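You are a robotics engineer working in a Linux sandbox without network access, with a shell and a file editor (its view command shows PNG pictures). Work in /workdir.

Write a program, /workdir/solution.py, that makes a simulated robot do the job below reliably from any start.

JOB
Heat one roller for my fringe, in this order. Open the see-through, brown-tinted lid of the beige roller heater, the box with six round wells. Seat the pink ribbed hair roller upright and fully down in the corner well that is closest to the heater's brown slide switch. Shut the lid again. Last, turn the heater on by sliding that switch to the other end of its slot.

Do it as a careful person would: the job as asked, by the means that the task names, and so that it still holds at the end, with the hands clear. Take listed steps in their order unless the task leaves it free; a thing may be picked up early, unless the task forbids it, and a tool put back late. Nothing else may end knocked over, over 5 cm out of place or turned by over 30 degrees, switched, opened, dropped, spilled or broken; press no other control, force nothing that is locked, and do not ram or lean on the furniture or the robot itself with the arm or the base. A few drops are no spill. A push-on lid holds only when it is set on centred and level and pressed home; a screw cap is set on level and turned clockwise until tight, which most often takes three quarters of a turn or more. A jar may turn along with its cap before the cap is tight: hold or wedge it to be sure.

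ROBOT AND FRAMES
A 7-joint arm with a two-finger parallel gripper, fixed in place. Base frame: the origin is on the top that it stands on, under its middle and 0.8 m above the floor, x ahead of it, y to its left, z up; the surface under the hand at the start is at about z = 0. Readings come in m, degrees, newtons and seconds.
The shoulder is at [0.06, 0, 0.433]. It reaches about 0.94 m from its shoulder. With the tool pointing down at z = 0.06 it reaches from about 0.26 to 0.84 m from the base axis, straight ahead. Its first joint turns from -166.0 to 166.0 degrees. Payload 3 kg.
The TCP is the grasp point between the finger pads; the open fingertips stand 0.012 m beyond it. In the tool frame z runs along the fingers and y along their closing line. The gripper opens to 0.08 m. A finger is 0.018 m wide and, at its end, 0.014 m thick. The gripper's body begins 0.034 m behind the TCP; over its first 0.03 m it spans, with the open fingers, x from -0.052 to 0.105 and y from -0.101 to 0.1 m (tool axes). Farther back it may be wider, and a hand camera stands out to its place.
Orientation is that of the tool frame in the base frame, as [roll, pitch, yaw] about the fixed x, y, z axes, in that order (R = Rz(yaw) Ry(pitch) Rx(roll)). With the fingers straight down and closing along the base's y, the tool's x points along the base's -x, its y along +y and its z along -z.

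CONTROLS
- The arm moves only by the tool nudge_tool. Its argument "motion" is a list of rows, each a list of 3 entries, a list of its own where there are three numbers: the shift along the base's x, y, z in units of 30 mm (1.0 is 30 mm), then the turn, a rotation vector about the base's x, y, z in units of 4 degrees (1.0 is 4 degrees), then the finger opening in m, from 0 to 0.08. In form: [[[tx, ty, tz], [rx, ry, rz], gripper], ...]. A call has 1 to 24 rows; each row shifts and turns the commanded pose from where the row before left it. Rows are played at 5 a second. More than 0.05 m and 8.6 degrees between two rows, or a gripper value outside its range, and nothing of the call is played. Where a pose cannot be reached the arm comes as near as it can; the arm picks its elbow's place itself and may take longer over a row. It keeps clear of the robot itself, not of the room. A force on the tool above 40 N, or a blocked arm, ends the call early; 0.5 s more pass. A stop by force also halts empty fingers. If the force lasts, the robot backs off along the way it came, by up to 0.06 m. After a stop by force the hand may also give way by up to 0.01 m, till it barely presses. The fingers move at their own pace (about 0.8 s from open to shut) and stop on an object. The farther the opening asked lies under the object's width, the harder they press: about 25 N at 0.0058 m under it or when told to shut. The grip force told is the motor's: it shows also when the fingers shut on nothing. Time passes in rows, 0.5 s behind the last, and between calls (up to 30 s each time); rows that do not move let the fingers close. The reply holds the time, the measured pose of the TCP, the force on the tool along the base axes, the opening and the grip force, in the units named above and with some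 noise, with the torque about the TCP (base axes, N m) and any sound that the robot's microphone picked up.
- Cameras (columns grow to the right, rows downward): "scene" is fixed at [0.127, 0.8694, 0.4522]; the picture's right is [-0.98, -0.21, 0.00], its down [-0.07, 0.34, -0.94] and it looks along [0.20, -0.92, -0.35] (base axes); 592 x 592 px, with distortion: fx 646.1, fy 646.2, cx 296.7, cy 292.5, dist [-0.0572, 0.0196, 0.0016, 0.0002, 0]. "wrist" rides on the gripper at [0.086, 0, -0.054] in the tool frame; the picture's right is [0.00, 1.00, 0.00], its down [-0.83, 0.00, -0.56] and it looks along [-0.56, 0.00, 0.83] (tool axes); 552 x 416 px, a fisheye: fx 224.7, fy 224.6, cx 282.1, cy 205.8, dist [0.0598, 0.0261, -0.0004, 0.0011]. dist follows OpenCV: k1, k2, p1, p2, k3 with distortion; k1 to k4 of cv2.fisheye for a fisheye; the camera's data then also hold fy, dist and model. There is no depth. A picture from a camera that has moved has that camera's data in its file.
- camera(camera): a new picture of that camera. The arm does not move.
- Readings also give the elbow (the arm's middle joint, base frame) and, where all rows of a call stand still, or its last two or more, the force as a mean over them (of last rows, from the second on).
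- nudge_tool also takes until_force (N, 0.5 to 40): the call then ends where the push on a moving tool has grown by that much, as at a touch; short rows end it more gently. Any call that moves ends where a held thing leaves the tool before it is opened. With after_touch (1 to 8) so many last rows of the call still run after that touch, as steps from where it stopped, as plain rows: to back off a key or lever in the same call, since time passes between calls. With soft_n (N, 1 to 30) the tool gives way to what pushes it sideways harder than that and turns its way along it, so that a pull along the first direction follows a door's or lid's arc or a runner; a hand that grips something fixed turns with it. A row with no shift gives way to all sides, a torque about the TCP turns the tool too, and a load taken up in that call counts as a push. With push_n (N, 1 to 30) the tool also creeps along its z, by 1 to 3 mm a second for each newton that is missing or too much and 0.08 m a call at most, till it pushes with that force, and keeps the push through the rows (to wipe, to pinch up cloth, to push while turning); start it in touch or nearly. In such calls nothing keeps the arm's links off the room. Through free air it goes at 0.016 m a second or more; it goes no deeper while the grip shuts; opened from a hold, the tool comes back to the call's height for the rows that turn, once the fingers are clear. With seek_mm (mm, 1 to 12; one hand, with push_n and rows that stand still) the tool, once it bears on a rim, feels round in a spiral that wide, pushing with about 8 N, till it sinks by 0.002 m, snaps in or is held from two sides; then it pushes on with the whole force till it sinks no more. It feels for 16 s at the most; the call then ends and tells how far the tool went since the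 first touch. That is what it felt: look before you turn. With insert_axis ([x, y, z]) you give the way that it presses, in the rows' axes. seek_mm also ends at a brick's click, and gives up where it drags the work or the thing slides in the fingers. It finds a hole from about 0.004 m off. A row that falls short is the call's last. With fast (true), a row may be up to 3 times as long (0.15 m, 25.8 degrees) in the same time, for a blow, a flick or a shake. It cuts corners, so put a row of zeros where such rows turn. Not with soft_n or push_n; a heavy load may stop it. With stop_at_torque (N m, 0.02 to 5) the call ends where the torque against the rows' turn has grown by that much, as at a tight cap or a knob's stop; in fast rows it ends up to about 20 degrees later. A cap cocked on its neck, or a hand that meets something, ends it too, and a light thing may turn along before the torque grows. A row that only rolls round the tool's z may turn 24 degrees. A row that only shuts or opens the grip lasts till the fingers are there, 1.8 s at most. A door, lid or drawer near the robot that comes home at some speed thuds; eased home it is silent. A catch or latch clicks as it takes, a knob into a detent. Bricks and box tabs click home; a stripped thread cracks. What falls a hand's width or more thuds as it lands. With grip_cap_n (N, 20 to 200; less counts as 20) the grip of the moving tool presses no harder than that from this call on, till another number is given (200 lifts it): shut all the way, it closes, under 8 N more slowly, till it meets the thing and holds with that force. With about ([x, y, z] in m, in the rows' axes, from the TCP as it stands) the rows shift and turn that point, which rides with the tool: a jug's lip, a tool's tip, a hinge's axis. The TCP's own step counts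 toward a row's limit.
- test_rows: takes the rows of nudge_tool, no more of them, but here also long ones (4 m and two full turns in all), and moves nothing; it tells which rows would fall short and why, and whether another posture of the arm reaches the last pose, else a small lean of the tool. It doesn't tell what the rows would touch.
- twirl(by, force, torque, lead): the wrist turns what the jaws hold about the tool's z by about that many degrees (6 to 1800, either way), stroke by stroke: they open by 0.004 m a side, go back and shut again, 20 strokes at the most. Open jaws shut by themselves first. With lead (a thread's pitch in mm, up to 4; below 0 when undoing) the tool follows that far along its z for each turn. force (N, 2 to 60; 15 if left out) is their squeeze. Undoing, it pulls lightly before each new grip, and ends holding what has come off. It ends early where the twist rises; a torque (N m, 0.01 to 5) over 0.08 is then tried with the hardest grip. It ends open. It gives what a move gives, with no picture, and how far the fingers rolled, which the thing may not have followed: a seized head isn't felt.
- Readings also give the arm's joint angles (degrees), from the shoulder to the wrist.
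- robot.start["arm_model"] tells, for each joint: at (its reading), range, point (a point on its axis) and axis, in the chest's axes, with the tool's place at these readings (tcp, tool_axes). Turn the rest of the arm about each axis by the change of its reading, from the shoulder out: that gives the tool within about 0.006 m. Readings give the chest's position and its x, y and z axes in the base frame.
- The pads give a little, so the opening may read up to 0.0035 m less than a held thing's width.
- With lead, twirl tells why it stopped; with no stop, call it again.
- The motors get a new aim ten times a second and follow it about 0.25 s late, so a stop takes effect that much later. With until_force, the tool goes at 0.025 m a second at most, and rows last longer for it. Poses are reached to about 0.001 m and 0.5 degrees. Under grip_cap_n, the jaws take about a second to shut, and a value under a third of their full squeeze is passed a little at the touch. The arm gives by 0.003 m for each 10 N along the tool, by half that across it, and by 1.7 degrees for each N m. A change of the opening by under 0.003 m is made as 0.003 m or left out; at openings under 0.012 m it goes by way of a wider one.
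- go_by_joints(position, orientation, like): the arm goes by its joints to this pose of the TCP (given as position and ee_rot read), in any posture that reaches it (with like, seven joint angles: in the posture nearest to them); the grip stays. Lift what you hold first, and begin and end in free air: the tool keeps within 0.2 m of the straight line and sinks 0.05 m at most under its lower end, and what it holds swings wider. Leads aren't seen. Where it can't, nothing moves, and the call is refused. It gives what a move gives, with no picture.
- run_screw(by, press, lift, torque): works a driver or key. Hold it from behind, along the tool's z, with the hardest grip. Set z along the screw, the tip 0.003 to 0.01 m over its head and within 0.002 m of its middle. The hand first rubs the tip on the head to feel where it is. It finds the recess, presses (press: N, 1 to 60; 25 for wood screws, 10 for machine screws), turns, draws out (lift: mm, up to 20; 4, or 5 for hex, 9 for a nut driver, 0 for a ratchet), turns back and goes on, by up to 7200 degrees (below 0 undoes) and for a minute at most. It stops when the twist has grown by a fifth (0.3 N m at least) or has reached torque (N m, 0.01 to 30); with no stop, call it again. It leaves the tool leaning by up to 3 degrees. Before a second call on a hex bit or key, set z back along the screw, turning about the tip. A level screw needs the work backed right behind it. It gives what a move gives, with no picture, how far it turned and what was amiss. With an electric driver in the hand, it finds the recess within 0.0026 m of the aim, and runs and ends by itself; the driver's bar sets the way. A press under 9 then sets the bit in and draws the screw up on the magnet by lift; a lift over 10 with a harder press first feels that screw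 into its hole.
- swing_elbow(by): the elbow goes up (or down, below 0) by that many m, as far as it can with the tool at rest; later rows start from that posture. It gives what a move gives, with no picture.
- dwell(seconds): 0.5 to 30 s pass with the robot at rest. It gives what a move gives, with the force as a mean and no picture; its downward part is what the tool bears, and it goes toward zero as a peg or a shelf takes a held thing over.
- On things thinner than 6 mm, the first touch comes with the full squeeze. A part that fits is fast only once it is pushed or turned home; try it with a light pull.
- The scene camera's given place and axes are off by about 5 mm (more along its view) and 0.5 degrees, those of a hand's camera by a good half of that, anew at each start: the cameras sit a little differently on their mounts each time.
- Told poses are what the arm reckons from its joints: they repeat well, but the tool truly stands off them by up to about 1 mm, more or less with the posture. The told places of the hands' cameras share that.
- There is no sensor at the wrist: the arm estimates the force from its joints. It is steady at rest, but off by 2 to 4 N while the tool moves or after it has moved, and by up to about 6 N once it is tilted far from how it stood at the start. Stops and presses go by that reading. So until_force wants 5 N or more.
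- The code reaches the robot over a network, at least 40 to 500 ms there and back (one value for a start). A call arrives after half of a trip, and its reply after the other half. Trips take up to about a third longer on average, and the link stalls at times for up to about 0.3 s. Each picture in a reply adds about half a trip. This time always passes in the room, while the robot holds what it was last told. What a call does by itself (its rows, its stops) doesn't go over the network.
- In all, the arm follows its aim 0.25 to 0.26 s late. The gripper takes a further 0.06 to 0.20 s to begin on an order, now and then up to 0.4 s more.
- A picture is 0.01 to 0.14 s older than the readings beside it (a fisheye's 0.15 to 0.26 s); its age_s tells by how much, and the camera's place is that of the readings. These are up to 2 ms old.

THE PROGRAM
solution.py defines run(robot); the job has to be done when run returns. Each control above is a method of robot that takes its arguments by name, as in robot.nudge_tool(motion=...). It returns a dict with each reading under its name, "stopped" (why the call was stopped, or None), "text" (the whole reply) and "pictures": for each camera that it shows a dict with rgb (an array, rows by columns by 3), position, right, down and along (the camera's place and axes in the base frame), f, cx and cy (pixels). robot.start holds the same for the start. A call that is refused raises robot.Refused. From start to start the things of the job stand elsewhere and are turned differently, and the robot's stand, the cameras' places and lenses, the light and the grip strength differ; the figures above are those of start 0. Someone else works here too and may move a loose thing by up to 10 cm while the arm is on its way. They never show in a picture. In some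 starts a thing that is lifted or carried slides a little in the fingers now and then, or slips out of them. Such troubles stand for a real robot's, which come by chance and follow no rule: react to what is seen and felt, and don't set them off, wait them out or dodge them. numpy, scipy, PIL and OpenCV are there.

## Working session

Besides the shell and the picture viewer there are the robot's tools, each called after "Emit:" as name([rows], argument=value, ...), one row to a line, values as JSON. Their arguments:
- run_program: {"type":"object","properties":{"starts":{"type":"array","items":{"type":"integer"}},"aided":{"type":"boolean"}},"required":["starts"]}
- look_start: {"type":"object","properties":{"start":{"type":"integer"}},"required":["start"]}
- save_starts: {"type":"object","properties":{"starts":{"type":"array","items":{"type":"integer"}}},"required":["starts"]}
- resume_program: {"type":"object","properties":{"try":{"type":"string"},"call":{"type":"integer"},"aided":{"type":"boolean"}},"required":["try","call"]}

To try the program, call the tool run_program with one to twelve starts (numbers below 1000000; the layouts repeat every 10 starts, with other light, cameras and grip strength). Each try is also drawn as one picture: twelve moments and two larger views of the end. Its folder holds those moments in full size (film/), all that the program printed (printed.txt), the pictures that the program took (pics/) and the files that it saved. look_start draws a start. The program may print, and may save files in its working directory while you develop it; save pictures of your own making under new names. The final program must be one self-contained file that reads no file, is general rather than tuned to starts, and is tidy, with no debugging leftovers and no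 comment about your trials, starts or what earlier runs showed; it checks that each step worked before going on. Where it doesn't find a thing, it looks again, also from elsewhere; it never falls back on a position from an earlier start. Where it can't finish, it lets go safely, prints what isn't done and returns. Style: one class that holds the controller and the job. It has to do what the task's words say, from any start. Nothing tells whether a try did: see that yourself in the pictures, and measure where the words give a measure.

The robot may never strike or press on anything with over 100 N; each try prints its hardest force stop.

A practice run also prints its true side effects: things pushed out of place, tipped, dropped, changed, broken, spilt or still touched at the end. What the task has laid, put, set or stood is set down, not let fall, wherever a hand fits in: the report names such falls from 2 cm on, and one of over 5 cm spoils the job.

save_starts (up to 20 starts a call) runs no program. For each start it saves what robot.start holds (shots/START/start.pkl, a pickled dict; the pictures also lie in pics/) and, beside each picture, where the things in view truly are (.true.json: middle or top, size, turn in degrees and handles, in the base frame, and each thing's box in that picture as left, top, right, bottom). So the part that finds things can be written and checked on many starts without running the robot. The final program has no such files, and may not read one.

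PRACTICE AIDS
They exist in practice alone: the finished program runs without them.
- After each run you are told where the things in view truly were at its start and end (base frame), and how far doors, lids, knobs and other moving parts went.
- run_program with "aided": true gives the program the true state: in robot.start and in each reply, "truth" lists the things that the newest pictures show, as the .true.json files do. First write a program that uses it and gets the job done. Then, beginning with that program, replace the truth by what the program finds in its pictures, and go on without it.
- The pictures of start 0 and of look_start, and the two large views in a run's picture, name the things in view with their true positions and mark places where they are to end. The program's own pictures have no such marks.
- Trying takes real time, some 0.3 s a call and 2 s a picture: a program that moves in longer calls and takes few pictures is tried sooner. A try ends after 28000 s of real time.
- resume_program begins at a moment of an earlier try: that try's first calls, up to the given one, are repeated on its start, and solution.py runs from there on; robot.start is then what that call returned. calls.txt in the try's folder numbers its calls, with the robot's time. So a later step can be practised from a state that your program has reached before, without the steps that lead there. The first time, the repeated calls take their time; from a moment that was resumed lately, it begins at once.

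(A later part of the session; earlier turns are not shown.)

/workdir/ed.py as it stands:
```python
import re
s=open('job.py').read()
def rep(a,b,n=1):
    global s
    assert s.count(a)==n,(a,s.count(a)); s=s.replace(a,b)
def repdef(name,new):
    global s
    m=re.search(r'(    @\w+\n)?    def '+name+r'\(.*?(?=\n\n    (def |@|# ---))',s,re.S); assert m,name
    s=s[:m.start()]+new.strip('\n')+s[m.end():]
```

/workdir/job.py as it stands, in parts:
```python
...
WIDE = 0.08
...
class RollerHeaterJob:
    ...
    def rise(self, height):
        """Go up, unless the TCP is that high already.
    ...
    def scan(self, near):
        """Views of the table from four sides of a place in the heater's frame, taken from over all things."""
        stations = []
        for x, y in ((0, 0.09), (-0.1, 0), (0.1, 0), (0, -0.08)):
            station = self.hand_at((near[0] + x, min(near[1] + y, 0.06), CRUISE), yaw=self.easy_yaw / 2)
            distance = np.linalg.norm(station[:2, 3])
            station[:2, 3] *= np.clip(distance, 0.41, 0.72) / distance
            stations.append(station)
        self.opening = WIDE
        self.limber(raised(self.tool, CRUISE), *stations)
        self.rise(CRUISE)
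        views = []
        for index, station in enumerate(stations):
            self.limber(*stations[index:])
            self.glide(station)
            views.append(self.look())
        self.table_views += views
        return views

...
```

Emit:
run_program(starts=[60,61,64,66,68,69], aided=true)

```text
start 60: the program ran to its end; ended at 361 s after 259 calls; force stops 0; side effects: none; picture: runs/020_start60/film.png
truly, at the start (base frame, m): roller heater lid middle [0.425, 0.183, 0.097], turned to -0.0 degrees (shut 0.0, open 100.0); pink hair roller middle [0.341, 0.398, 0.035], turned -92.0 degrees; front right roller well top [0.36, 0.161, 0.03], turned -135.0 degrees; roller heater switch middle [0.326, 0.206, 0.062], slid to 0.0 (shut 0.0, open 0.018); toothbrush head middle [0.508, 0.418, 0.193], turned -135.0 degrees; toothbrush charger plug middle [0.58, 0.054, 0.24], turned -135.0 degrees; hot roller heater plug middle [0.546, 0.02, 0.24], turned -135.0 degrees; toothbrush button middle [0.498, 0.428, 0.104], slid to -0.0 (shut 0.0, open 0.002); electric toothbrush middle [0.509, 0.417, 0.084], turned -135.0 degrees; hot roller heater middle [0.412, 0.196, 0.028], turned -135.0 degrees; small spray bottle trigger middle [0.328, -0.089, 0.18], turned to -0.0 degrees (shut 0.0, open 20.0); lid middle [0.424, 0.46, 0.048], turned -125.0 degrees
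truly, at the end (base frame, m): roller heater lid middle [0.423, 0.182, 0.097], turned to -0.0 degrees (shut 0.0, open 100.0); pink hair roller middle [0.357, 0.158, 0.065], turned 112.0 degrees; front right roller well top [0.358, 0.159, 0.03], turned -134.0 degrees; roller heater switch middle [0.311, 0.191, 0.062], slid to 0.018 (shut 0.0, open 0.018); hot roller heater middle [0.41, 0.196, 0.028], turned -134.0 degrees; toothbrush head middle [0.508, 0.418, 0.193], turned -135.0 degrees; hand mirror middle [0.206, 0.218, 0.006], turned -93.0 degrees; toothbrush button middle [0.498, 0.428, 0.104], slid to -0.0 (shut 0.0, open 0.002); hot roller heater cord middle [0.421, 0.039, 0.031]; electric toothbrush middle [0.509, 0.417, 0.084], turned -135.0 degrees; lid middle [0.424, 0.46, 0.048], turned -125.0 degrees; body butter jar middle [0.424, 0.46, 0.025], turned -125.0 degrees; small spray bottle trigger middle [0.328, -0.089, 0.18], turned to -0.0 degrees (shut 0.0, open 20.0); toothbrush charger cord middle [0.665, 0.269, 0.025]; small spray bottle middle [0.315, -0.117, 0.112], turned -115.0 degrees; toothbrush charger middle [0.65, 0.354, 0.017], turned -135.0 degrees
truly, parts that move: roller heater lid turns from 0 (shut) to 100 (open) degrees: -0 at the start, -0 to 100 on the way, -0 at the end; roller heater switch slides from 0 (shut) to 18 (open) mm: 0 at the start, 0 to 18 on the way, 18 at the end; toothbrush button slides from 0 (shut) to 2 (open) mm: -0 at the start, -0 to -0 on the way, -0 at the end; small spray bottle trigger turns from 0 (shut) to 20 (open) degrees: -0 at the start, -0 to -0 on the way, -0 at the end; cleaner start key slides from 0 (shut) to 2 (open) mm: -0 at the start, -0 to -0 on the way, -0 at the end; jewelry cleaner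 lid turns from 0 (shut) to 104 (open) degrees: -0 at the start, -0 to -0 on the way, -0 at the end
Done: the roller is in its well, the lid is shut and the heater is on.

start 61: the program ran to its end; ended at 307 s after 222 calls; force stops 0; side effects: none; picture: runs/020_start61/film.png
truly, at the start (base frame, m): roller heater lid middle [0.425, 0.183, 0.097], turned to -0.0 degrees (shut 0.0, open 100.0); pink hair roller middle [0.373, 0.367, 0.035], turned 137.0 degrees; front right roller well top [0.36, 0.161, 0.03], turned -135.0 degrees; roller heater switch middle [0.326, 0.206, 0.062], slid to 0.0 (shut 0.0, open 0.018); toothbrush head middle [0.508, 0.418, 0.193], turned -135.0 degrees; toothbrush button middle [0.498, 0.428, 0.104], slid to -0.0 (shut 0.0, open 0.002); lid middle [0.424, 0.46, 0.048], turned -125.0 degrees; electric toothbrush middle [0.509, 0.417, 0.084], turned -135.0 degrees; body butter jar middle [0.424, 0.46, 0.025], turned -125.0 degrees; hot roller heater middle [0.412, 0.196, 0.028], turned -135.0 degrees; hand mirror middle [0.206, 0.218, 0.006], turned -93.0 degrees
truly, at the end (base frame, m): roller heater lid middle [0.426, 0.182, 0.097], turned to -0.0 degrees (shut 0.0, open 100.0); pink hair roller middle [0.361, 0.158, 0.065], turned -60.0 degrees; front right roller well top [0.36, 0.16, 0.03], turned -135.0 degrees; roller heater switch middle [0.314, 0.193, 0.062], slid to 0.018 (shut 0.0, open 0.018); hot roller heater middle [0.412, 0.195, 0.028], turned -135.0 degrees; toothbrush head middle [0.508, 0.418, 0.193], turned -135.0 degrees; hand mirror middle [0.206, 0.218, 0.006], turned -93.0 degrees; toothbrush button middle [0.498, 0.428, 0.104], slid to -0.0 (shut 0.0, open 0.002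); hot roller heater cord middle [0.421, 0.039, 0.031]; electric toothbrush middle [0.509, 0.417, 0.084], turned -135.0 degrees; hot roller heater plug middle [0.546, 0.02, 0.24], turned -135.0 degrees; lid middle [0.424, 0.46, 0.048], turned -125.0 degrees; toothbrush charger plug middle [0.58, 0.054, 0.24], turned -135.0 degrees; body butter jar middle [0.424, 0.46, 0.025], turned -125.0 degrees; small spray bottle trigger middle [0.328, -0.089, 0.18], turned to -0.0 degrees (shut 0.0, open 20.0); toothbrush charger cord middle [0.665, 0.269, 0.025]
truly, parts that move: roller heater lid turns from 0 (shut) to 100 (open) degrees: -0 at the start, -0 to 100 on the way, -0 at the end; roller heater switch slides from 0 (shut) to 18 (open) mm: 0 at the start, 0 to 18 on the way, 18 at the end; toothbrush button slides from 0 (shut) to 2 (open) mm: -0 at the start, -0 to -0 on the way, -0 at the end; small spray bottle trigger turns from 0 (shut) to 20 (open) degrees: -0 at the start, -0 to -0 on the way, -0 at the end; cleaner start key slides from 0 (shut) to 2 (open) mm: -0 at the start, -0 to -0 on the way, -0 at the end; jewelry cleaner lid turns from 0 (shut) to 104 (open) degrees: -0 at the start, -0 to -0 on the way, -0 at the end
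Done: the roller is in its well, the lid is shut and the heater is on.

start 64: the program ran to its end; ended at 387 s after 275 calls; force stops 0; side effects: none; picture: runs/020_start64/film.png
truly, at the start (base frame, m): roller heater lid middle [0.425, 0.254, 0.097], turned to -0.0 degrees (shut 0.0, open 100.0); pink hair roller middle [0.366, 0.595, 0.035], turned -99.0 degrees; front right roller well top [0.36, 0.231, 0.03], turned -135.0 degrees; roller heater switch middle [0.326, 0.277, 0.062], slid to 0.0 (shut 0.0, open 0.018); hot roller heater plug middle [0.546, 0.091, 0.24], turned -135.0 degrees; toothbrush charger plug middle [0.58, 0.125, 0.24], turned -135.0 degrees; toothbrush head middle [0.508, 0.489, 0.193], turned -135.0 degrees; small spray bottle trigger middle [0.328, -0.018, 0.18], turned to -0.0 degrees (shut 0.0, open 20.0); hot roller heater middle [0.412, 0.267, 0.028], turned -135.0 degrees; toothbrush button middle [0.498, 0.499, 0.104], slid to -0.0 (shut 0.0, open 0.002); hot roller heater cord middle [0.421, 0.11, 0.031]; hand mirror middle [0.206, 0.288, 0.006], turned -93.0 degrees; electric toothbrush middle [0.509, 0.488, 0.084], turned -135.0 degrees
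truly, at the end (base frame, m): roller heater lid middle [0.424, 0.253, 0.097], turned to -0.0 degrees (shut 0.0, open 100.0); pink hair roller middle [0.359, 0.23, 0.065], turned -59.0 degrees; front right roller well top [0.359, 0.23, 0.03], turned -135.0 degrees; roller heater switch middle [0.312, 0.263, 0.062], slid to 0.018 (shut 0.0, open 0.018); hot roller heater middle [0.411, 0.266, 0.028], turned -135.0 degrees; toothbrush head middle [0.508, 0.489, 0.193], turned -135.0 degrees; hand mirror middle [0.206, 0.288, 0.006], turned -93.0 degrees; toothbrush button middle [0.498, 0.499, 0.104], slid to -0.0 (shut 0.0, open 0.002); hot roller heater cord middle [0.421, 0.11, 0.031]; electric toothbrush middle [0.509, 0.488, 0.084], turned -135.0 degrees; lid middle [0.424, 0.53, 0.048], turned -125.0 degrees; hot roller heater plug middle [0.546, 0.091, 0.24], turned -135.0 degrees; toothbrush charger plug middle [0.58, 0.125, 0.24], turned -135.0 degrees; body butter jar middle [0.424, 0.53, 0.025], turned -125.0 degrees; toothbrush charger cord middle [0.665, 0.34, 0.025]; small spray bottle middle [0.315, -0.046, 0.112], turned -115.0 degrees
truly, parts that move: roller heater lid turns from 0 (shut) to 100 (open) degrees: -0 at the start, -0 to 100 on the way, -0 at the end; roller heater switch slides from 0 (shut) to 18 (open) mm: 0 at the start, 0 to 18 on the way, 18 at the end; small spray bottle trigger turns from 0 (shut) to 20 (open) degrees: -0 at the start, -0 to -0 on the way, -0 at the end; toothbrush button slides from 0 (shut) to 2 (open) mm: -0 at the start, -0 to -0 on the way, -0 at the end; jewelry cleaner lid turns from 0 (shut) to 104 (open) degrees: -0 at the start, -0 to -0 on the way, -0 at the end; cleaner start key slides from 0 (shut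) to 2 (open) mm: -0 at the start, -0 to -0 on the way, -0 at the end; top right drawer slides from 0 (shut) to 410 (open) mm: 0 at the start, 0 to 0 on the way, 0 at the end; second right drawer slides from 0 (shut) to 410 (open) mm: 0 at the start, 0 to 0 on the way, 0 at the end
Done: the roller is in its well, the lid is shut and the heater is on.

start 66: the program ran to its end; ended at 401 s after 254 calls; force stops 0; side effects: none; picture: runs/020_start66/film.png
truly, at the start (base frame, m): roller heater lid middle [0.425, 0.183, 0.097], turned to -0.0 degrees (shut 0.0, open 100.0); pink hair roller middle [0.312, 0.357, 0.035], turned -108.0 degrees; front right roller well top [0.36, 0.161, 0.03], turned -135.0 degrees; roller heater switch middle [0.326, 0.206, 0.062], slid to 0.0 (shut 0.0, open 0.018); toothbrush head middle [0.508, 0.418, 0.193], turned -135.0 degrees
truly, at the end (base frame, m): roller heater lid middle [0.424, 0.182, 0.097], turned to -0.0 degrees (shut 0.0, open 100.0); pink hair roller middle [0.359, 0.16, 0.065], turned 148.0 degrees; front right roller well top [0.359, 0.159, 0.03], turned -135.0 degrees; roller heater switch middle [0.312, 0.191, 0.062], slid to 0.018 (shut 0.0, open 0.018); hot roller heater middle [0.411, 0.195, 0.028], turned -135.0 degrees; toothbrush head middle [0.508, 0.418, 0.193], turned -135.0 degrees; hand mirror middle [0.206, 0.218, 0.006], turned -93.0 degrees; toothbrush button middle [0.498, 0.428, 0.104], slid to -0.0 (shut 0.0, open 0.002); hot roller heater cord middle [0.421, 0.039, 0.031]; electric toothbrush middle [0.509, 0.417, 0.084], turned -135.0 degrees; hot roller heater plug middle [0.546, 0.02, 0.24], turned -135.0 degrees; lid middle [0.424, 0.46, 0.048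], turned -125.0 degrees; toothbrush charger plug middle [0.58, 0.054, 0.24], turned -135.0 degrees; body butter jar middle [0.424, 0.46, 0.025], turned -125.0 degrees; toothbrush charger cord middle [0.665, 0.269, 0.025]; small spray bottle middle [0.315, -0.117, 0.112], turned -115.0 degrees
truly, parts that move: roller heater lid turns from 0 (shut) to 100 (open) degrees: -0 at the start, -0 to 100 on the way, -0 at the end; roller heater switch slides from 0 (shut) to 18 (open) mm: 0 at the start, 0 to 18 on the way, 18 at the end; small spray bottle trigger turns from 0 (shut) to 20 (open) degrees: -0 at the start, -0 to -0 on the way, -0 at the end; toothbrush button slides from 0 (shut) to 2 (open) mm: -0 at the start, -0 to -0 on the way, -0 at the end; cleaner start key slides from 0 (shut) to 2 (open) mm: -0 at the start, -0 to -0 on the way, -0 at the end; jewelry cleaner lid turns from 0 (shut) to 104 (open) degrees: -0 at the start, -0 to -0 on the way, -0 at the end; top right drawer slides from 0 (shut) to 410 (open) mm: 0 at the start, 0 to 0 on the way, 0 at the end
Done: the roller is in its well, the lid is shut and the heater is on.

start 68: the program ran to its end; ended at 295 s after 214 calls; force stops 0; side effects: none; picture: runs/020_start68/film.png
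truly, at the start (base frame, m): roller heater lid middle [0.425, 0.183, 0.097], turned to -0.0 degrees (shut 0.0, open 100.0); pink hair roller middle [0.334, 0.342, 0.035], turned -51.0 degrees; front right roller well top [0.36, 0.161, 0.03], turned -135.0 degrees; roller heater switch middle [0.326, 0.206, 0.062], slid to 0.0 (shut 0.0, open 0.018); toothbrush head middle [0.508, 0.418, 0.193], turned -135.0 degrees; toothbrush charger plug middle [0.58, 0.054, 0.24], turned -135.0 degrees; hot roller heater plug middle [0.546, 0.02, 0.24], turned -135.0 degrees; toothbrush button middle [0.498, 0.428, 0.104], slid to -0.0 (shut 0.0, open 0.002); electric toothbrush middle [0.509, 0.417, 0.084], turned -135.0 degrees; hot roller heater middle [0.412, 0.196, 0.028], turned -135.0 degrees; lid middle [0.424, 0.46, 0.048], turned -125.0 degrees; toothbrush charger cord middle [0.665, 0.269, 0.025]
truly, at the end (base frame, m): roller heater lid middle [0.424, 0.182, 0.097], turned to -0.0 degrees (shut 0.0, open 100.0); pink hair roller middle [0.359, 0.159, 0.065], turned 155.0 degrees; front right roller well top [0.359, 0.159, 0.03], turned -135.0 degrees; roller heater switch middle [0.312, 0.192, 0.062], slid to 0.018 (shut 0.0, open 0.018); hot roller heater middle [0.411, 0.195, 0.028], turned -135.0 degrees; toothbrush head middle [0.508, 0.418, 0.193], turned -135.0 degrees; hand mirror middle [0.206, 0.218, 0.006], turned -93.0 degrees; toothbrush button middle [0.498, 0.428, 0.104], slid to -0.0 (shut 0.0, open 0.002); hot roller heater cord middle [0.421, 0.039, 0.031]; electric toothbrush middle [0.509, 0.417, 0.084], turned -135.0 degrees; hot roller heater plug middle [0.546, 0.02, 0.24], turned -135.0 degrees; lid middle [0.424, 0.46, 0.048], turned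 -125.0 degrees; toothbrush charger plug middle [0.58, 0.054, 0.24], turned -135.0 degrees; body butter jar middle [0.424, 0.46, 0.025], turned -125.0 degrees; small spray bottle trigger middle [0.328, -0.089, 0.18], turned to -0.0 degrees (shut 0.0, open 20.0); toothbrush charger cord middle [0.665, 0.269, 0.025]
truly, parts that move: roller heater lid turns from 0 (shut) to 100 (open) degrees: -0 at the start, -0 to 100 on the way, -0 at the end; roller heater switch slides from 0 (shut) to 18 (open) mm: 0 at the start, 0 to 18 on the way, 18 at the end; toothbrush button slides from 0 (shut) to 2 (open) mm: -0 at the start, -0 to -0 on the way, -0 at the end; small spray bottle trigger turns from 0 (shut) to 20 (open) degrees: -0 at the start, -0 to -0 on the way, -0 at the end; cleaner start key slides from 0 (shut) to 2 (open) mm: -0 at the start, -0 to -0 on the way, -0 at the end; jewelry cleaner lid turns from 0 (shut) to 104 (open) degrees: -0 at the start, -0 to -0 on the way, -0 at the end
Done: the roller is in its well, the lid is shut and the heater is on.

start 69: the program ran to its end; ended at 314 s after 219 calls; force stops 0; side effects: none; picture: runs/020_start69/film.png
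truly, at the start (base frame, m): roller heater lid middle [0.425, 0.183, 0.097], turned to -0.0 degrees (shut 0.0, open 100.0); pink hair roller middle [0.297, 0.396, 0.035], turned 75.0 degrees; front right roller well top [0.36, 0.161, 0.03], turned -135.0 degrees; roller heater switch middle [0.326, 0.206, 0.062], slid to 0.0 (shut 0.0, open 0.018); hot roller heater plug middle [0.546, 0.02, 0.24], turned -135.0 degrees; toothbrush charger plug middle [0.58, 0.054, 0.24], turned -135.0 degrees; small spray bottle trigger middle [0.328, -0.089, 0.18], turned to -0.0 degrees (shut 0.0, open 20.0); small spray bottle middle [0.315, -0.117, 0.112], turned -115.0 degrees; hot roller heater cord middle [0.421, 0.039, 0.031]; hot roller heater middle [0.412, 0.196, 0.028], turned -135.0 degrees; hand mirror middle [0.206, 0.218, 0.006], turned -93.0 degrees; toothbrush head middle [0.508, 0.418, 0.193], turned -135.0 degrees
truly, at the end (base frame, m): roller heater lid middle [0.425, 0.183, 0.097], turned to -0.0 degrees (shut 0.0, open 100.0); pink hair roller middle [0.359, 0.161, 0.065], turned -157.0 degrees; front right roller well top [0.36, 0.16, 0.03], turned -135.0 degrees; roller heater switch middle [0.313, 0.193, 0.062], slid to 0.018 (shut 0.0, open 0.018); hot roller heater middle [0.412, 0.196, 0.028], turned -135.0 degrees; toothbrush head middle [0.508, 0.418, 0.193], turned -135.0 degrees; hand mirror middle [0.206, 0.218, 0.006], turned -93.0 degrees; toothbrush button middle [0.498, 0.428, 0.104], slid to -0.0 (shut 0.0, open 0.002); hot roller heater cord middle [0.421, 0.039, 0.031]; electric toothbrush middle [0.509, 0.417, 0.084], turned -135.0 degrees; lid middle [0.424, 0.46, 0.048], turned -125.0 degrees; hot roller heater plug middle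 [0.546, 0.02, 0.24], turned -135.0 degrees; toothbrush charger plug middle [0.58, 0.054, 0.24], turned -135.0 degrees; body butter jar middle [0.424, 0.46, 0.025], turned -125.0 degrees; toothbrush charger cord middle [0.665, 0.269, 0.025]; small spray bottle middle [0.315, -0.117, 0.112], turned -115.0 degrees
truly, parts that move: roller heater lid turns from 0 (shut) to 100 (open) degrees: -0 at the start, -0 to 100 on the way, -0 at the end; roller heater switch slides from 0 (shut) to 18 (open) mm: 0 at the start, 0 to 18 on the way, 18 at the end; small spray bottle trigger turns from 0 (shut) to 20 (open) degrees: -0 at the start, -0 to -0 on the way, -0 at the end; toothbrush button slides from 0 (shut) to 2 (open) mm: -0 at the start, -0 to -0 on the way, -0 at the end; cleaner start key slides from 0 (shut) to 2 (open) mm: -0 at the start, -0 to -0 on the way, -0 at the end; jewelry cleaner lid turns from 0 (shut) to 104 (open) degrees: -0 at the start, -0 to -0 on the way, -0 at the end; top right drawer slides from 0 (shut) to 410 (open) mm: 0 at the start, 0 to 0 on the way, 0 at the end
Done: the roller is in its well, the lid is shut and the heater is on.
```

```bash
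cd /workdir; cat > dg.sh <<'E'
#!/bin/bash
for d in runs/$1_*; do t=$d/trace.txt; echo "== $d: short $(grep -c 'out of reach' $t) cfFalse $(grep -c 'can_follow.*False' $t) lowm $(grep -c LOWM $t) refused $(grep -c REFUSED $t) slips $(grep -c 'the held' $t) Fmax $(grep -o ' F \[[^]]*\]' $t | tr -d 'F[]' | awk '{f=sqrt($1*$1+$2*$2+$3*$3); if(f>m)m=f} END{printf "%.0f",m}') trouble $(grep -c Trouble $d/printed.txt) heard: $(grep -o "'heard': '[^']*'" $t | cut -c10-24 | sort | uniq -c | tr -s ' \n' ' ')"; grep -E 'DROP|choose_grip|lay_down|seen_seated|None$' $t | sed -E 's/np.float64//g; s/\[[0-9.]*s\]//; s/([0-9]\.[0-9]{2})[0-9]*/\1/g; s/[()]//g; s/choose_grip/grip/' | cut -c1-40 | tr '\n' '|'; echo; done
E
chmod +x dg.sh; ./dg.sh 020; ./dg.sh 019 | grep ==
```

```text
== runs/020_start60: short 0 cfFalse 0 lowm 0 refused 0 slips 0 Fmax 10 trouble 0 heard: 
grip  29.99, 0, 0.06, 0.0|DROP at carry 5|grip  80.42, 25, 0.08, 0.07|lay_down  [-0.03 -0.18]|grip  119.81, 43, 0.06, 0.00|pick_roller  None|grip  42.97, 0, 0.06, 0.00|lay_down  [-0.03 -0.21]|grip  29.53, 46, 0.06, 0.01|seen_seated  True|
== runs/020_start61: short 0 cfFalse 0 lowm 0 refused 0 slips 0 Fmax 10 trouble 0 heard: 
grip  -15.00, 0, 0.06, 0.00|DROP at carry 5|seen_seated  False|grip  208.83, 25, 0.08, 1.78|pick_roller  None|grip  118.26, 47, 0.04, 2.64|seen_seated  True|
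== runs/020_start64: short 0 cfFalse 0 lowm 0 refused 0 slips 2 Fmax 15 trouble 0 heard: 
grip  -1.42e-14, 0, 0.06, 0.0|grip  164.99, 0, 0.06, 0.00|grip  93.37, 0, 0.06, 0.0|DROP at carry 6|pick_roller  None|grip  93.44, 0, 0.06, 0.00|lay_down  [-0.03 -0.21]|grip  29.47, 45, 0.06, 0.01|seen_seated  True|
== runs/020_start66: short 0 cfFalse 0 lowm 0 refused 0 slips 0 Fmax 10 trouble 0 heard: 
grip  14.99, 0, 0.06, 0.0|DROP at carry 4|grip  116.43, 0, 0.06, 0.00|pick_roller  None|grip  115.04, 0, 0.06, 0.00|pick_roller  None|grip  114.72, 0, 0.06, 0.00|lay_down  [-0.03 -0.21]|grip  29.62, 45, 0.06, 0.01|seen_seated  True|
== runs/020_start68: short 0 cfFalse 0 lowm 0 refused 0 slips 0 Fmax 10 trouble 0 heard: 
grip  -1.42e-14, 0, 0.06, 0.0|DROP at carry 5|grip  186.76, 0, 0.06, 0.02|lay_down  [-0.03 -0.21]|grip  29.71, 45, 0.06, 0.00|seen_seated  True|
== runs/020_start69: short 0 cfFalse 0 lowm 0 refused 0 slips 0 Fmax 9 trouble 0 heard:  1 'thud' 
grip  29.99, 0, 0.06, 0.0|DROP at carry 5|grip  27.71, 25, 0.06, 0.06|lay_down  [-0.06 -0.33]|grip  29.78, 45, 0.06, 0.00|seen_seated  True|
== runs/019_start42: short 0 cfFalse 0 lowm 0 refused 0 slips 0 Fmax 10 trouble 0 heard: 
== runs/019_start43: short 0 cfFalse 0 lowm 0 refused 0 slips 1 Fmax 12 trouble 0 heard: 
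== runs/019_start45: short 0 cfFalse 0 lowm 0 refused 0 slips 0 Fmax 14 trouble 0 heard: 
== runs/019_start47: short 0 cfFalse 0 lowm 0 refused 0 slips 1 Fmax 13 trouble 0 heard: 
== runs/019_start52: short 0 cfFalse 0 lowm 0 refused 0 slips 1 Fmax 10 trouble 0 heard: 
== runs/019_start53: short 0 cfFalse 0 lowm 0 refused 0 slips 1 Fmax 11 trouble 0 heard: 
== runs/019_start55: short 0 cfFalse 0 lowm 0 refused 0 slips 0 Fmax 14 trouble 0 heard: 
== runs/019_start57: short 0 cfFalse 0 lowm 0 refused 0 slips 0 Fmax 12 trouble 0 heard:  1 'thud' 
```

View /workdir/runs/020_start66/film.png

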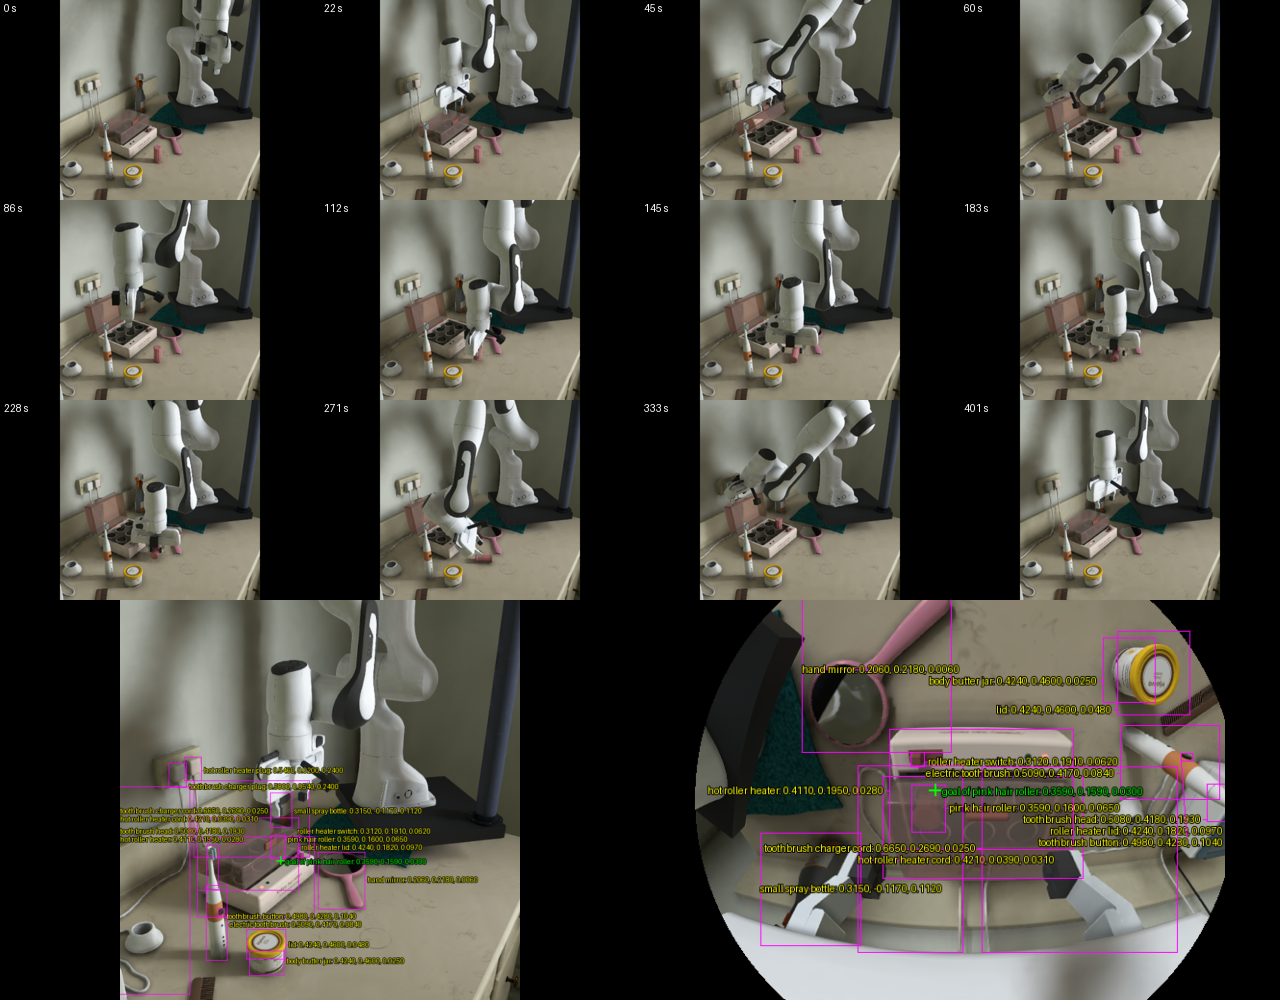

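```bash
cd /workdir && for s in 60 61 66; do echo "== $s"; grep -B9 'pick_roller.*None' runs/020_start$s/trace.txt | grep -vE 'limber|can_follow|map_h' | sed 's/np.float64//g; s/\([0-9]\.[0-9]\{4\}\)[0-9]*/\1/g' | cut -c1-150; done; grep -B3 -A1 thud runs/020_start69/trace.txt runs/019_start57/trace.txt | cut -c1-200
```

```text
== 60
fit_roller [0.3s] ('c [0.3044 0.3436 0.0148] ax [0.259 0.965 0.029] errH [ 1.4 -0.9 -2.2] tilt 90', 0.92)
locate_roller [1.2s] c [0.3044 0.3436 0.0148] ax [0.259 0.965 0.029]
choose_grip [0.2s] ((119.8114), 43, 0.0603, (0.0051))
  #128 177s [-0.0471 -0.1897  0.1574] F [-0. -3. -1.] w 0.06 0 q [ 69  34 -10 116  -6  73 -12] 100.0 0.0   
  #129 178s [-0.0467 -0.1902  0.0701] F [-1. -2.  0.] w 0.06 0 q [ 68  45  -9 111  -4  66 -12] 100.0 0.0   
fit_roller [0.1s] ('c [0.3014 0.3458 0.0099] ax [0.246 0.969 0.037] errH [ 61.4 -10.4  -7.1] tilt 90', 0.38)
pick_roller [0.4s] None
== 61
choose_grip [0.4s] ((208.8328), 25, 0.08, (1.7871))
  #112 150s [0.0248 0.045  0.2752] F [-0. -0. -1.] w 0.08 0 q [  62  -13  -43  156  -15   34 -118] 100.0 0.0   
  #113 152s [0.025  0.0498 0.1319] F [-1.  0.  0.] w 0.08 0 q [  36   21  -18  145 -123   10  -21] 100.0 0.0   
fit_roller [0.1s] ('c [0.4393 0.1405 0.0703] ax [ 0.29   0.957 -0.019] errH [0.1 1.9 0.3] tilt 92', 0.93)
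  #116 155s [0.0227 0.0522 0.1336] F [-0.  0. -1.] w 0.08 0 q [  37   21  -19  145 -120   10  -24] 100.0 0.0   
  #117 157s [0.0226 0.0527 0.1056] F [-4.  1.  1.] w 0.08 0 q [  33   26  -14  142 -128   12  -15] 100.0 0.0 {'until_force': 7} {'stopped in row 10': 
  #118 158s [0.0225 0.0511 0.1051] F [-1. -3.  2.] w 0.08 0 q [  33   26  -13  142 -128   13  -14] 100.0 0.0 {'until_force': 7} {'stopped in row 3': "
  #119 160s [0.0226 0.0517 0.1493] F [-1.  1. -2.] w 0.08 0 q [  38   18  -21  146 -117    8  -29] 100.0 0.0   
pick_roller [0.7s] None
== 66
fit_roller [0.3s] ('c [0.3378 0.3777 0.0148] ax [0.32  0.948 0.012] errH [ 1.1 -0.6 -2.2] tilt 90', 0.91)
fit_roller [0.3s] ('c [0.3378 0.3777 0.0149] ax [0.319 0.948 0.011] errH [ 1.1 -0.6 -2.1] tilt 90', 0.91)
locate_roller [1.2s] c [0.3378 0.3777 0.0149] ax [0.319 0.948 0.011]
choose_grip [0.1s] ((116.4378), 0, 0.0603, (0.0041))
  #94 145s [-0.0771 -0.1808  0.0744] F [1. 0. 0.] w 0.0607 0 q [ 55  34  -1 138   3   8 -20] 100.0 0.0   
fit_roller [0.1s] ('c [0.3365 0.3785 0.0145] ax [ 0.301  0.954 -0.002] errH [-49.5 -19.1  -2.5] tilt 90', 0.24)
pick_roller [0.4s] None
--
  #115 177s [-0.0247 -0.1623  0.0789] F [-1. -2. -1.] w 0.0607 0 q [ 54  30   0 148   8   2 -24] 100.0 0.0   
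  #116 178s [-0.0247 -0.1626  0.0798] F [-0. -1. -1.] w 0.0607 0 q [ 56  30  -2 148   8   3 -24] 100.0 0.0   
  #117 181s [-0.0243 -0.1625  0.0228] F [-0. -1.  0.] w 0.0607 0 q [ 53  41   1 143   8  -3 -24] 100.0 0.0 {'until_force': 7}  
  #118 182s [-0.025  -0.1628  0.0248] F [-1. -0. -1.] w 0.0607 0 q [ 54  40   0 143   8  -4 -24] 100.0 0.0   
  #119 183s [-0.0243 -0.1624  0.0249] F [-1. -0. -1.] w 0.0607 0 q [ 52  40   1 143   8  -4 -24] 100.0 0.0   
  #120 185s [-0.0248 -0.1624  0.0241] F [-2. -0. -1.] w 0.0317 25 q [ 52  40   1 143   8  -4 -24] 100.0 0.0 {'grip_cap_n': 40}  
  #121 187s [-0.025  -0.1629  0.0438] F [ 3. -1. 10.] w 0.0099 11 q [ 53  37   1 145   8  -2 -24] 100.0 0.0   
  #122 189s [-0.0253 -0.1624  0.0442] F [-0. -1. -2.] w 0.0485 0 q [ 53  37   1 145   8  -2 -24] 100.0 0.0 {'grip_cap_n': 25}  
  #123 190s [-0.024  -0.1624  0.0845] F [-0. -1. -1.] w 0.0485 0 q [ 54  29   0 148   7   3 -24] 100.0 0.0   
pick_roller [0.5s] None
runs/020_start69/trace.txt-limber [0.0s] True
runs/020_start69/trace.txt-DROP at carry 5
runs/020_start69/trace.txt-  #76 107s [-0.0094 -0.127   0.1314] F [-1. -1. -2.] w 0.0331 33 q [ 50  18  -2 154   7   8  87] 100.0 0.0   
runs/020_start69/trace.txt:  #77 108s [-0.0374 -0.1151  0.1312] F [ 1. -0.  0.] w 0.0499 0 q [ 49  20  -2 149   6  11  86] 100.0 0.0  {'heard': 'thud'} 
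runs/020_start69/trace.txt-  #78 110s [-0.0372 -0.1151  0.1311] F [ 1. -0.  0.] w 0.0 26 q [ 49  20  -2 149   6  11  86] 100.0 0.0   
--
runs/019_start57/trace.txt-limber [0.1s] True
runs/019_start57/trace.txt-DROP at carry 3
runs/019_start57/trace.txt-  #82 122s [-0.1254 -0.2157  0.1316] F [-1. -0.  0.] w 0.0326 34 q [ 70  30  -7 128   8  22 101] 100.0 0.0   
runs/019_start57/trace.txt:  #83 123s [-0.1443 -0.2169  0.1317] F [ 1.  1. -0.] w 0.0497 0 q [ 69  32  -7 125   8  24 100] 100.0 0.0  {'heard': 'thud'} 
runs/019_start57/trace.txt-  #84 125s [-0.1443 -0.217   0.1317] F [ 1.  1. -0.] w 0.0 26 q [ 69  32  -7 125   8  24 100] 100.0 0.0   
```

```bash
cd /workdir && cat > p7.py <<'E'
exec(open('ed.py').read())
rep('''            stations.append(station)
        self.opening = WIDE
''','''            stations.append(station)
        self.rise(0.15)
        self.opening = WIDE
''')
open('job.py','w').write(s)
E
python p7.py; cp job.py job_v13.py; diff job_v8.py job.py; awk 'length>120{print FILENAME": "FNR}' job.py; python -m pyflakes job.py 2>&1 | head; grep -nE 'truth|open\(|pickle|start [0-9]|trial|debug' job.py; timeout 500 python sim.py 400 520 | cut -c1-200
```

```text
53c53,54
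< # The robot does not let its elbow be sent farther back than this x (m).
---
> # The robot keeps its elbow this far from the post on its stand, and does not send it farther back than this x (m).
> POST, POST_CLEARANCE = np.array([-0.19, 0.18]), 0.14
186a188,192
> def roller_rims(gap):
>     """Points round both ends of the roller, a gap away from it."""
>     return np.concatenate([ring_edge(end * (ROLLER_HALF + gap), ROLLER_RADIUS + gap, 16)[:, 0] for end in (Z, -Z)])
> 
> 
394c400,403
<         """Go straight up, unless the TCP is that high already."""
---
>         """Go up, unless the TCP is that high already.
> 
>         Where the arm cannot go straight up, the hand stands upright and eases its wrist on the way, off the wall.
>         """
396a406,407
>             if self.heater is not None and not self.can_follow(top):
>                 top = self.hand_at(np.minimum(self.in_heater(top), (np.inf, 0, np.inf)), yaw=self.easy_yaw / 2)
431c442
<         """The room that the arm keeps along the way from a posture, and the posture at the way's end.
---
>         """The room that the arm keeps along the way from a posture, and how awkwardly its elbow goes.
434c445,446
<         posture, and where the elbow comes low or close to the wall.
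---
>         posture, and where the elbow comes low or close to the wall. It is awkward for the elbow
>         to pass close to the post, and to end aside rather than up.
436c448
<         least = 25.0
---
>         least, nearest = 25.0, POST_CLEARANCE
443a456
>             nearest = np.minimum(nearest, np.linalg.norm(elbow[..., :2] - POST, axis=-1))
447c460
<         return least, joints
---
>         return least, 400 * (POST_CLEARANCE - nearest) + np.maximum(np.abs(joints[..., 2]) - 30, 0) / 4
453,455c466,468
<         """The worth of a posture for the way: room counts most, and then an elbow that ends up rather than aside."""
<         room, last = self.foresee(joints, way)
<         return np.minimum(3 * room, room + 20) - np.maximum(np.abs(last[..., 2]) - 30, 0) / 4
---
>         """The worth of a posture for the way; room counts most where there is little of it."""
>         room, awkward = self.foresee(joints, way)
>         return np.minimum(3 * room, room + 20) - awkward
845a859,881
>     def match_roller(self, views, centres):
>         """The roller's pose about these centres and how well it fits.
> 
>         Seen from one side, a slanting roller looks much like a level one, so the best guess
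>         that stands or lies level is measured along with the best of all.
>         """
>         rings = [np.cos(tilt) * Z + ring_edge(0, np.sin(tilt), count)[:, 0]
>                  for tilt, count in zip(np.radians((22, 45, 68, 90)), (8, 12, 18, 24))]
>         axes = np.concatenate([[Z], *rings[:-1], rings[-1][:12]])
>         centres, axes = np.repeat(centres, len(axes), 0), np.tile(axes, (len(centres), 1))
>         likeness = np.array([np.prod(self.roller_likeness(view, centres, axes), 0) for view in views])
>         worth = np.clip(likeness - 0.3, 0, 1).sum(0)
>         at_rest = (axes[:, 2] < 0.01) | (axes[:, 2] > 0.99)
>         fits = [(None, 0.0)]
>         for best in {np.argmax(worth), np.argmax(worth * at_rest)}:
>             clear = [view for view, like in zip(views, likeness[:, best]) if like > 0.5]
>             if len(clear) > 1:
>                 pose = self.fit_roller(clear, along(centres[best], axes[best]), LOOSE)[0]
>                 pose, share = self.fit_roller(clear, self.cap_first(clear, pose), LOOSE)
>                 lowest = place(pose, roller_rims(0))[:, 2].min()
>                 fits.append((pose, share * (lowest > -0.01)))
>         return max(fits, key=lambda fitted: fitted[1])
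> 
856,858d891
<         rings = [np.cos(tilt) * Z + ring_edge(0, np.sin(tilt), count)[:, 0]
<                  for tilt, count in zip(np.radians((22, 45, 68, 90)), (8, 12, 18, 24))]
<         axes = np.concatenate([[Z], *rings[:-1], rings[-1][:12]])
863c896,898
<             best = about[np.argsort(-votes[about])[:250]]
---
>             pose, share = self.match_roller(views, centres[about[np.argsort(-votes[about])[:250]]])
>             if share > GOOD_FIT:
>                 return pose
865,873d899
<             tried = np.repeat(centres[best], len(axes), 0), np.tile(axes, (len(best), 1))
<             likeness = np.array([np.prod(self.roller_likeness(view, *tried), 0) for view in views])
<             best = np.argmax(np.clip(likeness - 0.3, 0, 1).sum(0))
<             clear = [view for view, like in zip(views, likeness[:, best]) if like > 0.5]
<             if len(clear) > 1:
<                 pose = self.fit_roller(clear, along(tried[0][best], tried[1][best]), LOOSE)[0]
<                 pose, share = self.fit_roller(clear, self.cap_first(clear, pose), LOOSE)
<                 if share > GOOD_FIT:
<                     return pose
1038a1065
>         self.rise(0.15)
1204c1231
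<         return abs(held[1, 2]) < 0.3 and -20 < self.lean_of(held) < 58
---
>         return abs(held[1, 2]) < 0.3 and -20 < self.lean_of(held) < 53
1207,1208c1234,1239
<         """The tool's pose that has the held roller upright with its foot at a point of the heater's frame."""
<         return self.hand_at(foot, tilt=self.lean_of(held), own=place(held, -ROLLER_HALF * Z))
---
>         """The tool's pose that has the held roller upright with its foot at a point of the heater's frame.
> 
>         A hand that has to lean far is spared a few degrees, as the play in the well allows.
>         """
>         lean = self.lean_of(held)
>         return self.hand_at(foot, tilt=lean - np.clip(lean - 40, 0, 5), own=place(held, -ROLLER_HALF * Z))
1245a1277
>             height -= 0.008
1247,1248c1279,1280
<             way = [frame(self.heater[:3, :3] @ (front - foot) * (1, 1, 0)) @ lifted]
<         way += [self.hand_for_roller(held, point) for point in (front, (*self.well[:2], height))]
---
>             way = [frame(self.heater[:3, :3] @ (front - foot) * (1, 1, 0)) @ lifted, self.hand_for_roller(held, front)]
>         way.append(self.hand_for_roller(held, (*self.well[:2], height)))
1258,1259c1290
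<         rims = np.concatenate([ring_edge(end * (ROLLER_HALF + 0.002), ROLLER_RADIUS + 0.002, 16) for end in (Z, -Z)])
<         self.mask_out(view, self.pixels(view, place(self.tool @ held, rims[:, 0])))
---
>         self.mask_out(view, self.pixels(view, place(self.tool @ held, roller_rims(0.002))))
1284a1316
>         self.travel(raised(self.upright(self.tool), 0.15))
1313,1316c1345
<                 continue
<             self.rise(0.15)
<             self.travel(self.upright(self.tool))
<             if np.linalg.norm(near[:2] - self.well[:2]) < 0.06 and self.seen_seated():
---
>             elif np.linalg.norm(near[:2] - self.well[:2]) < 0.06 and self.seen_seated():
python3.13: No module named pyflakes
bad 0 of 120 room pct [0.09  6.023 7.32 ] sig [0.02  0.028 0.033] swings 15.1 picks [ 0 25 26 56  7  6]
```

```bash
cd /workdir && cp job.py solution.py && python -c "import solution" && md5sum solution.py job_v13.py
```

```text
9143b3686af5d9341687fb7149e442ff  solution.py
9143b3686af5d9341687fb7149e442ff  job_v13.py
```

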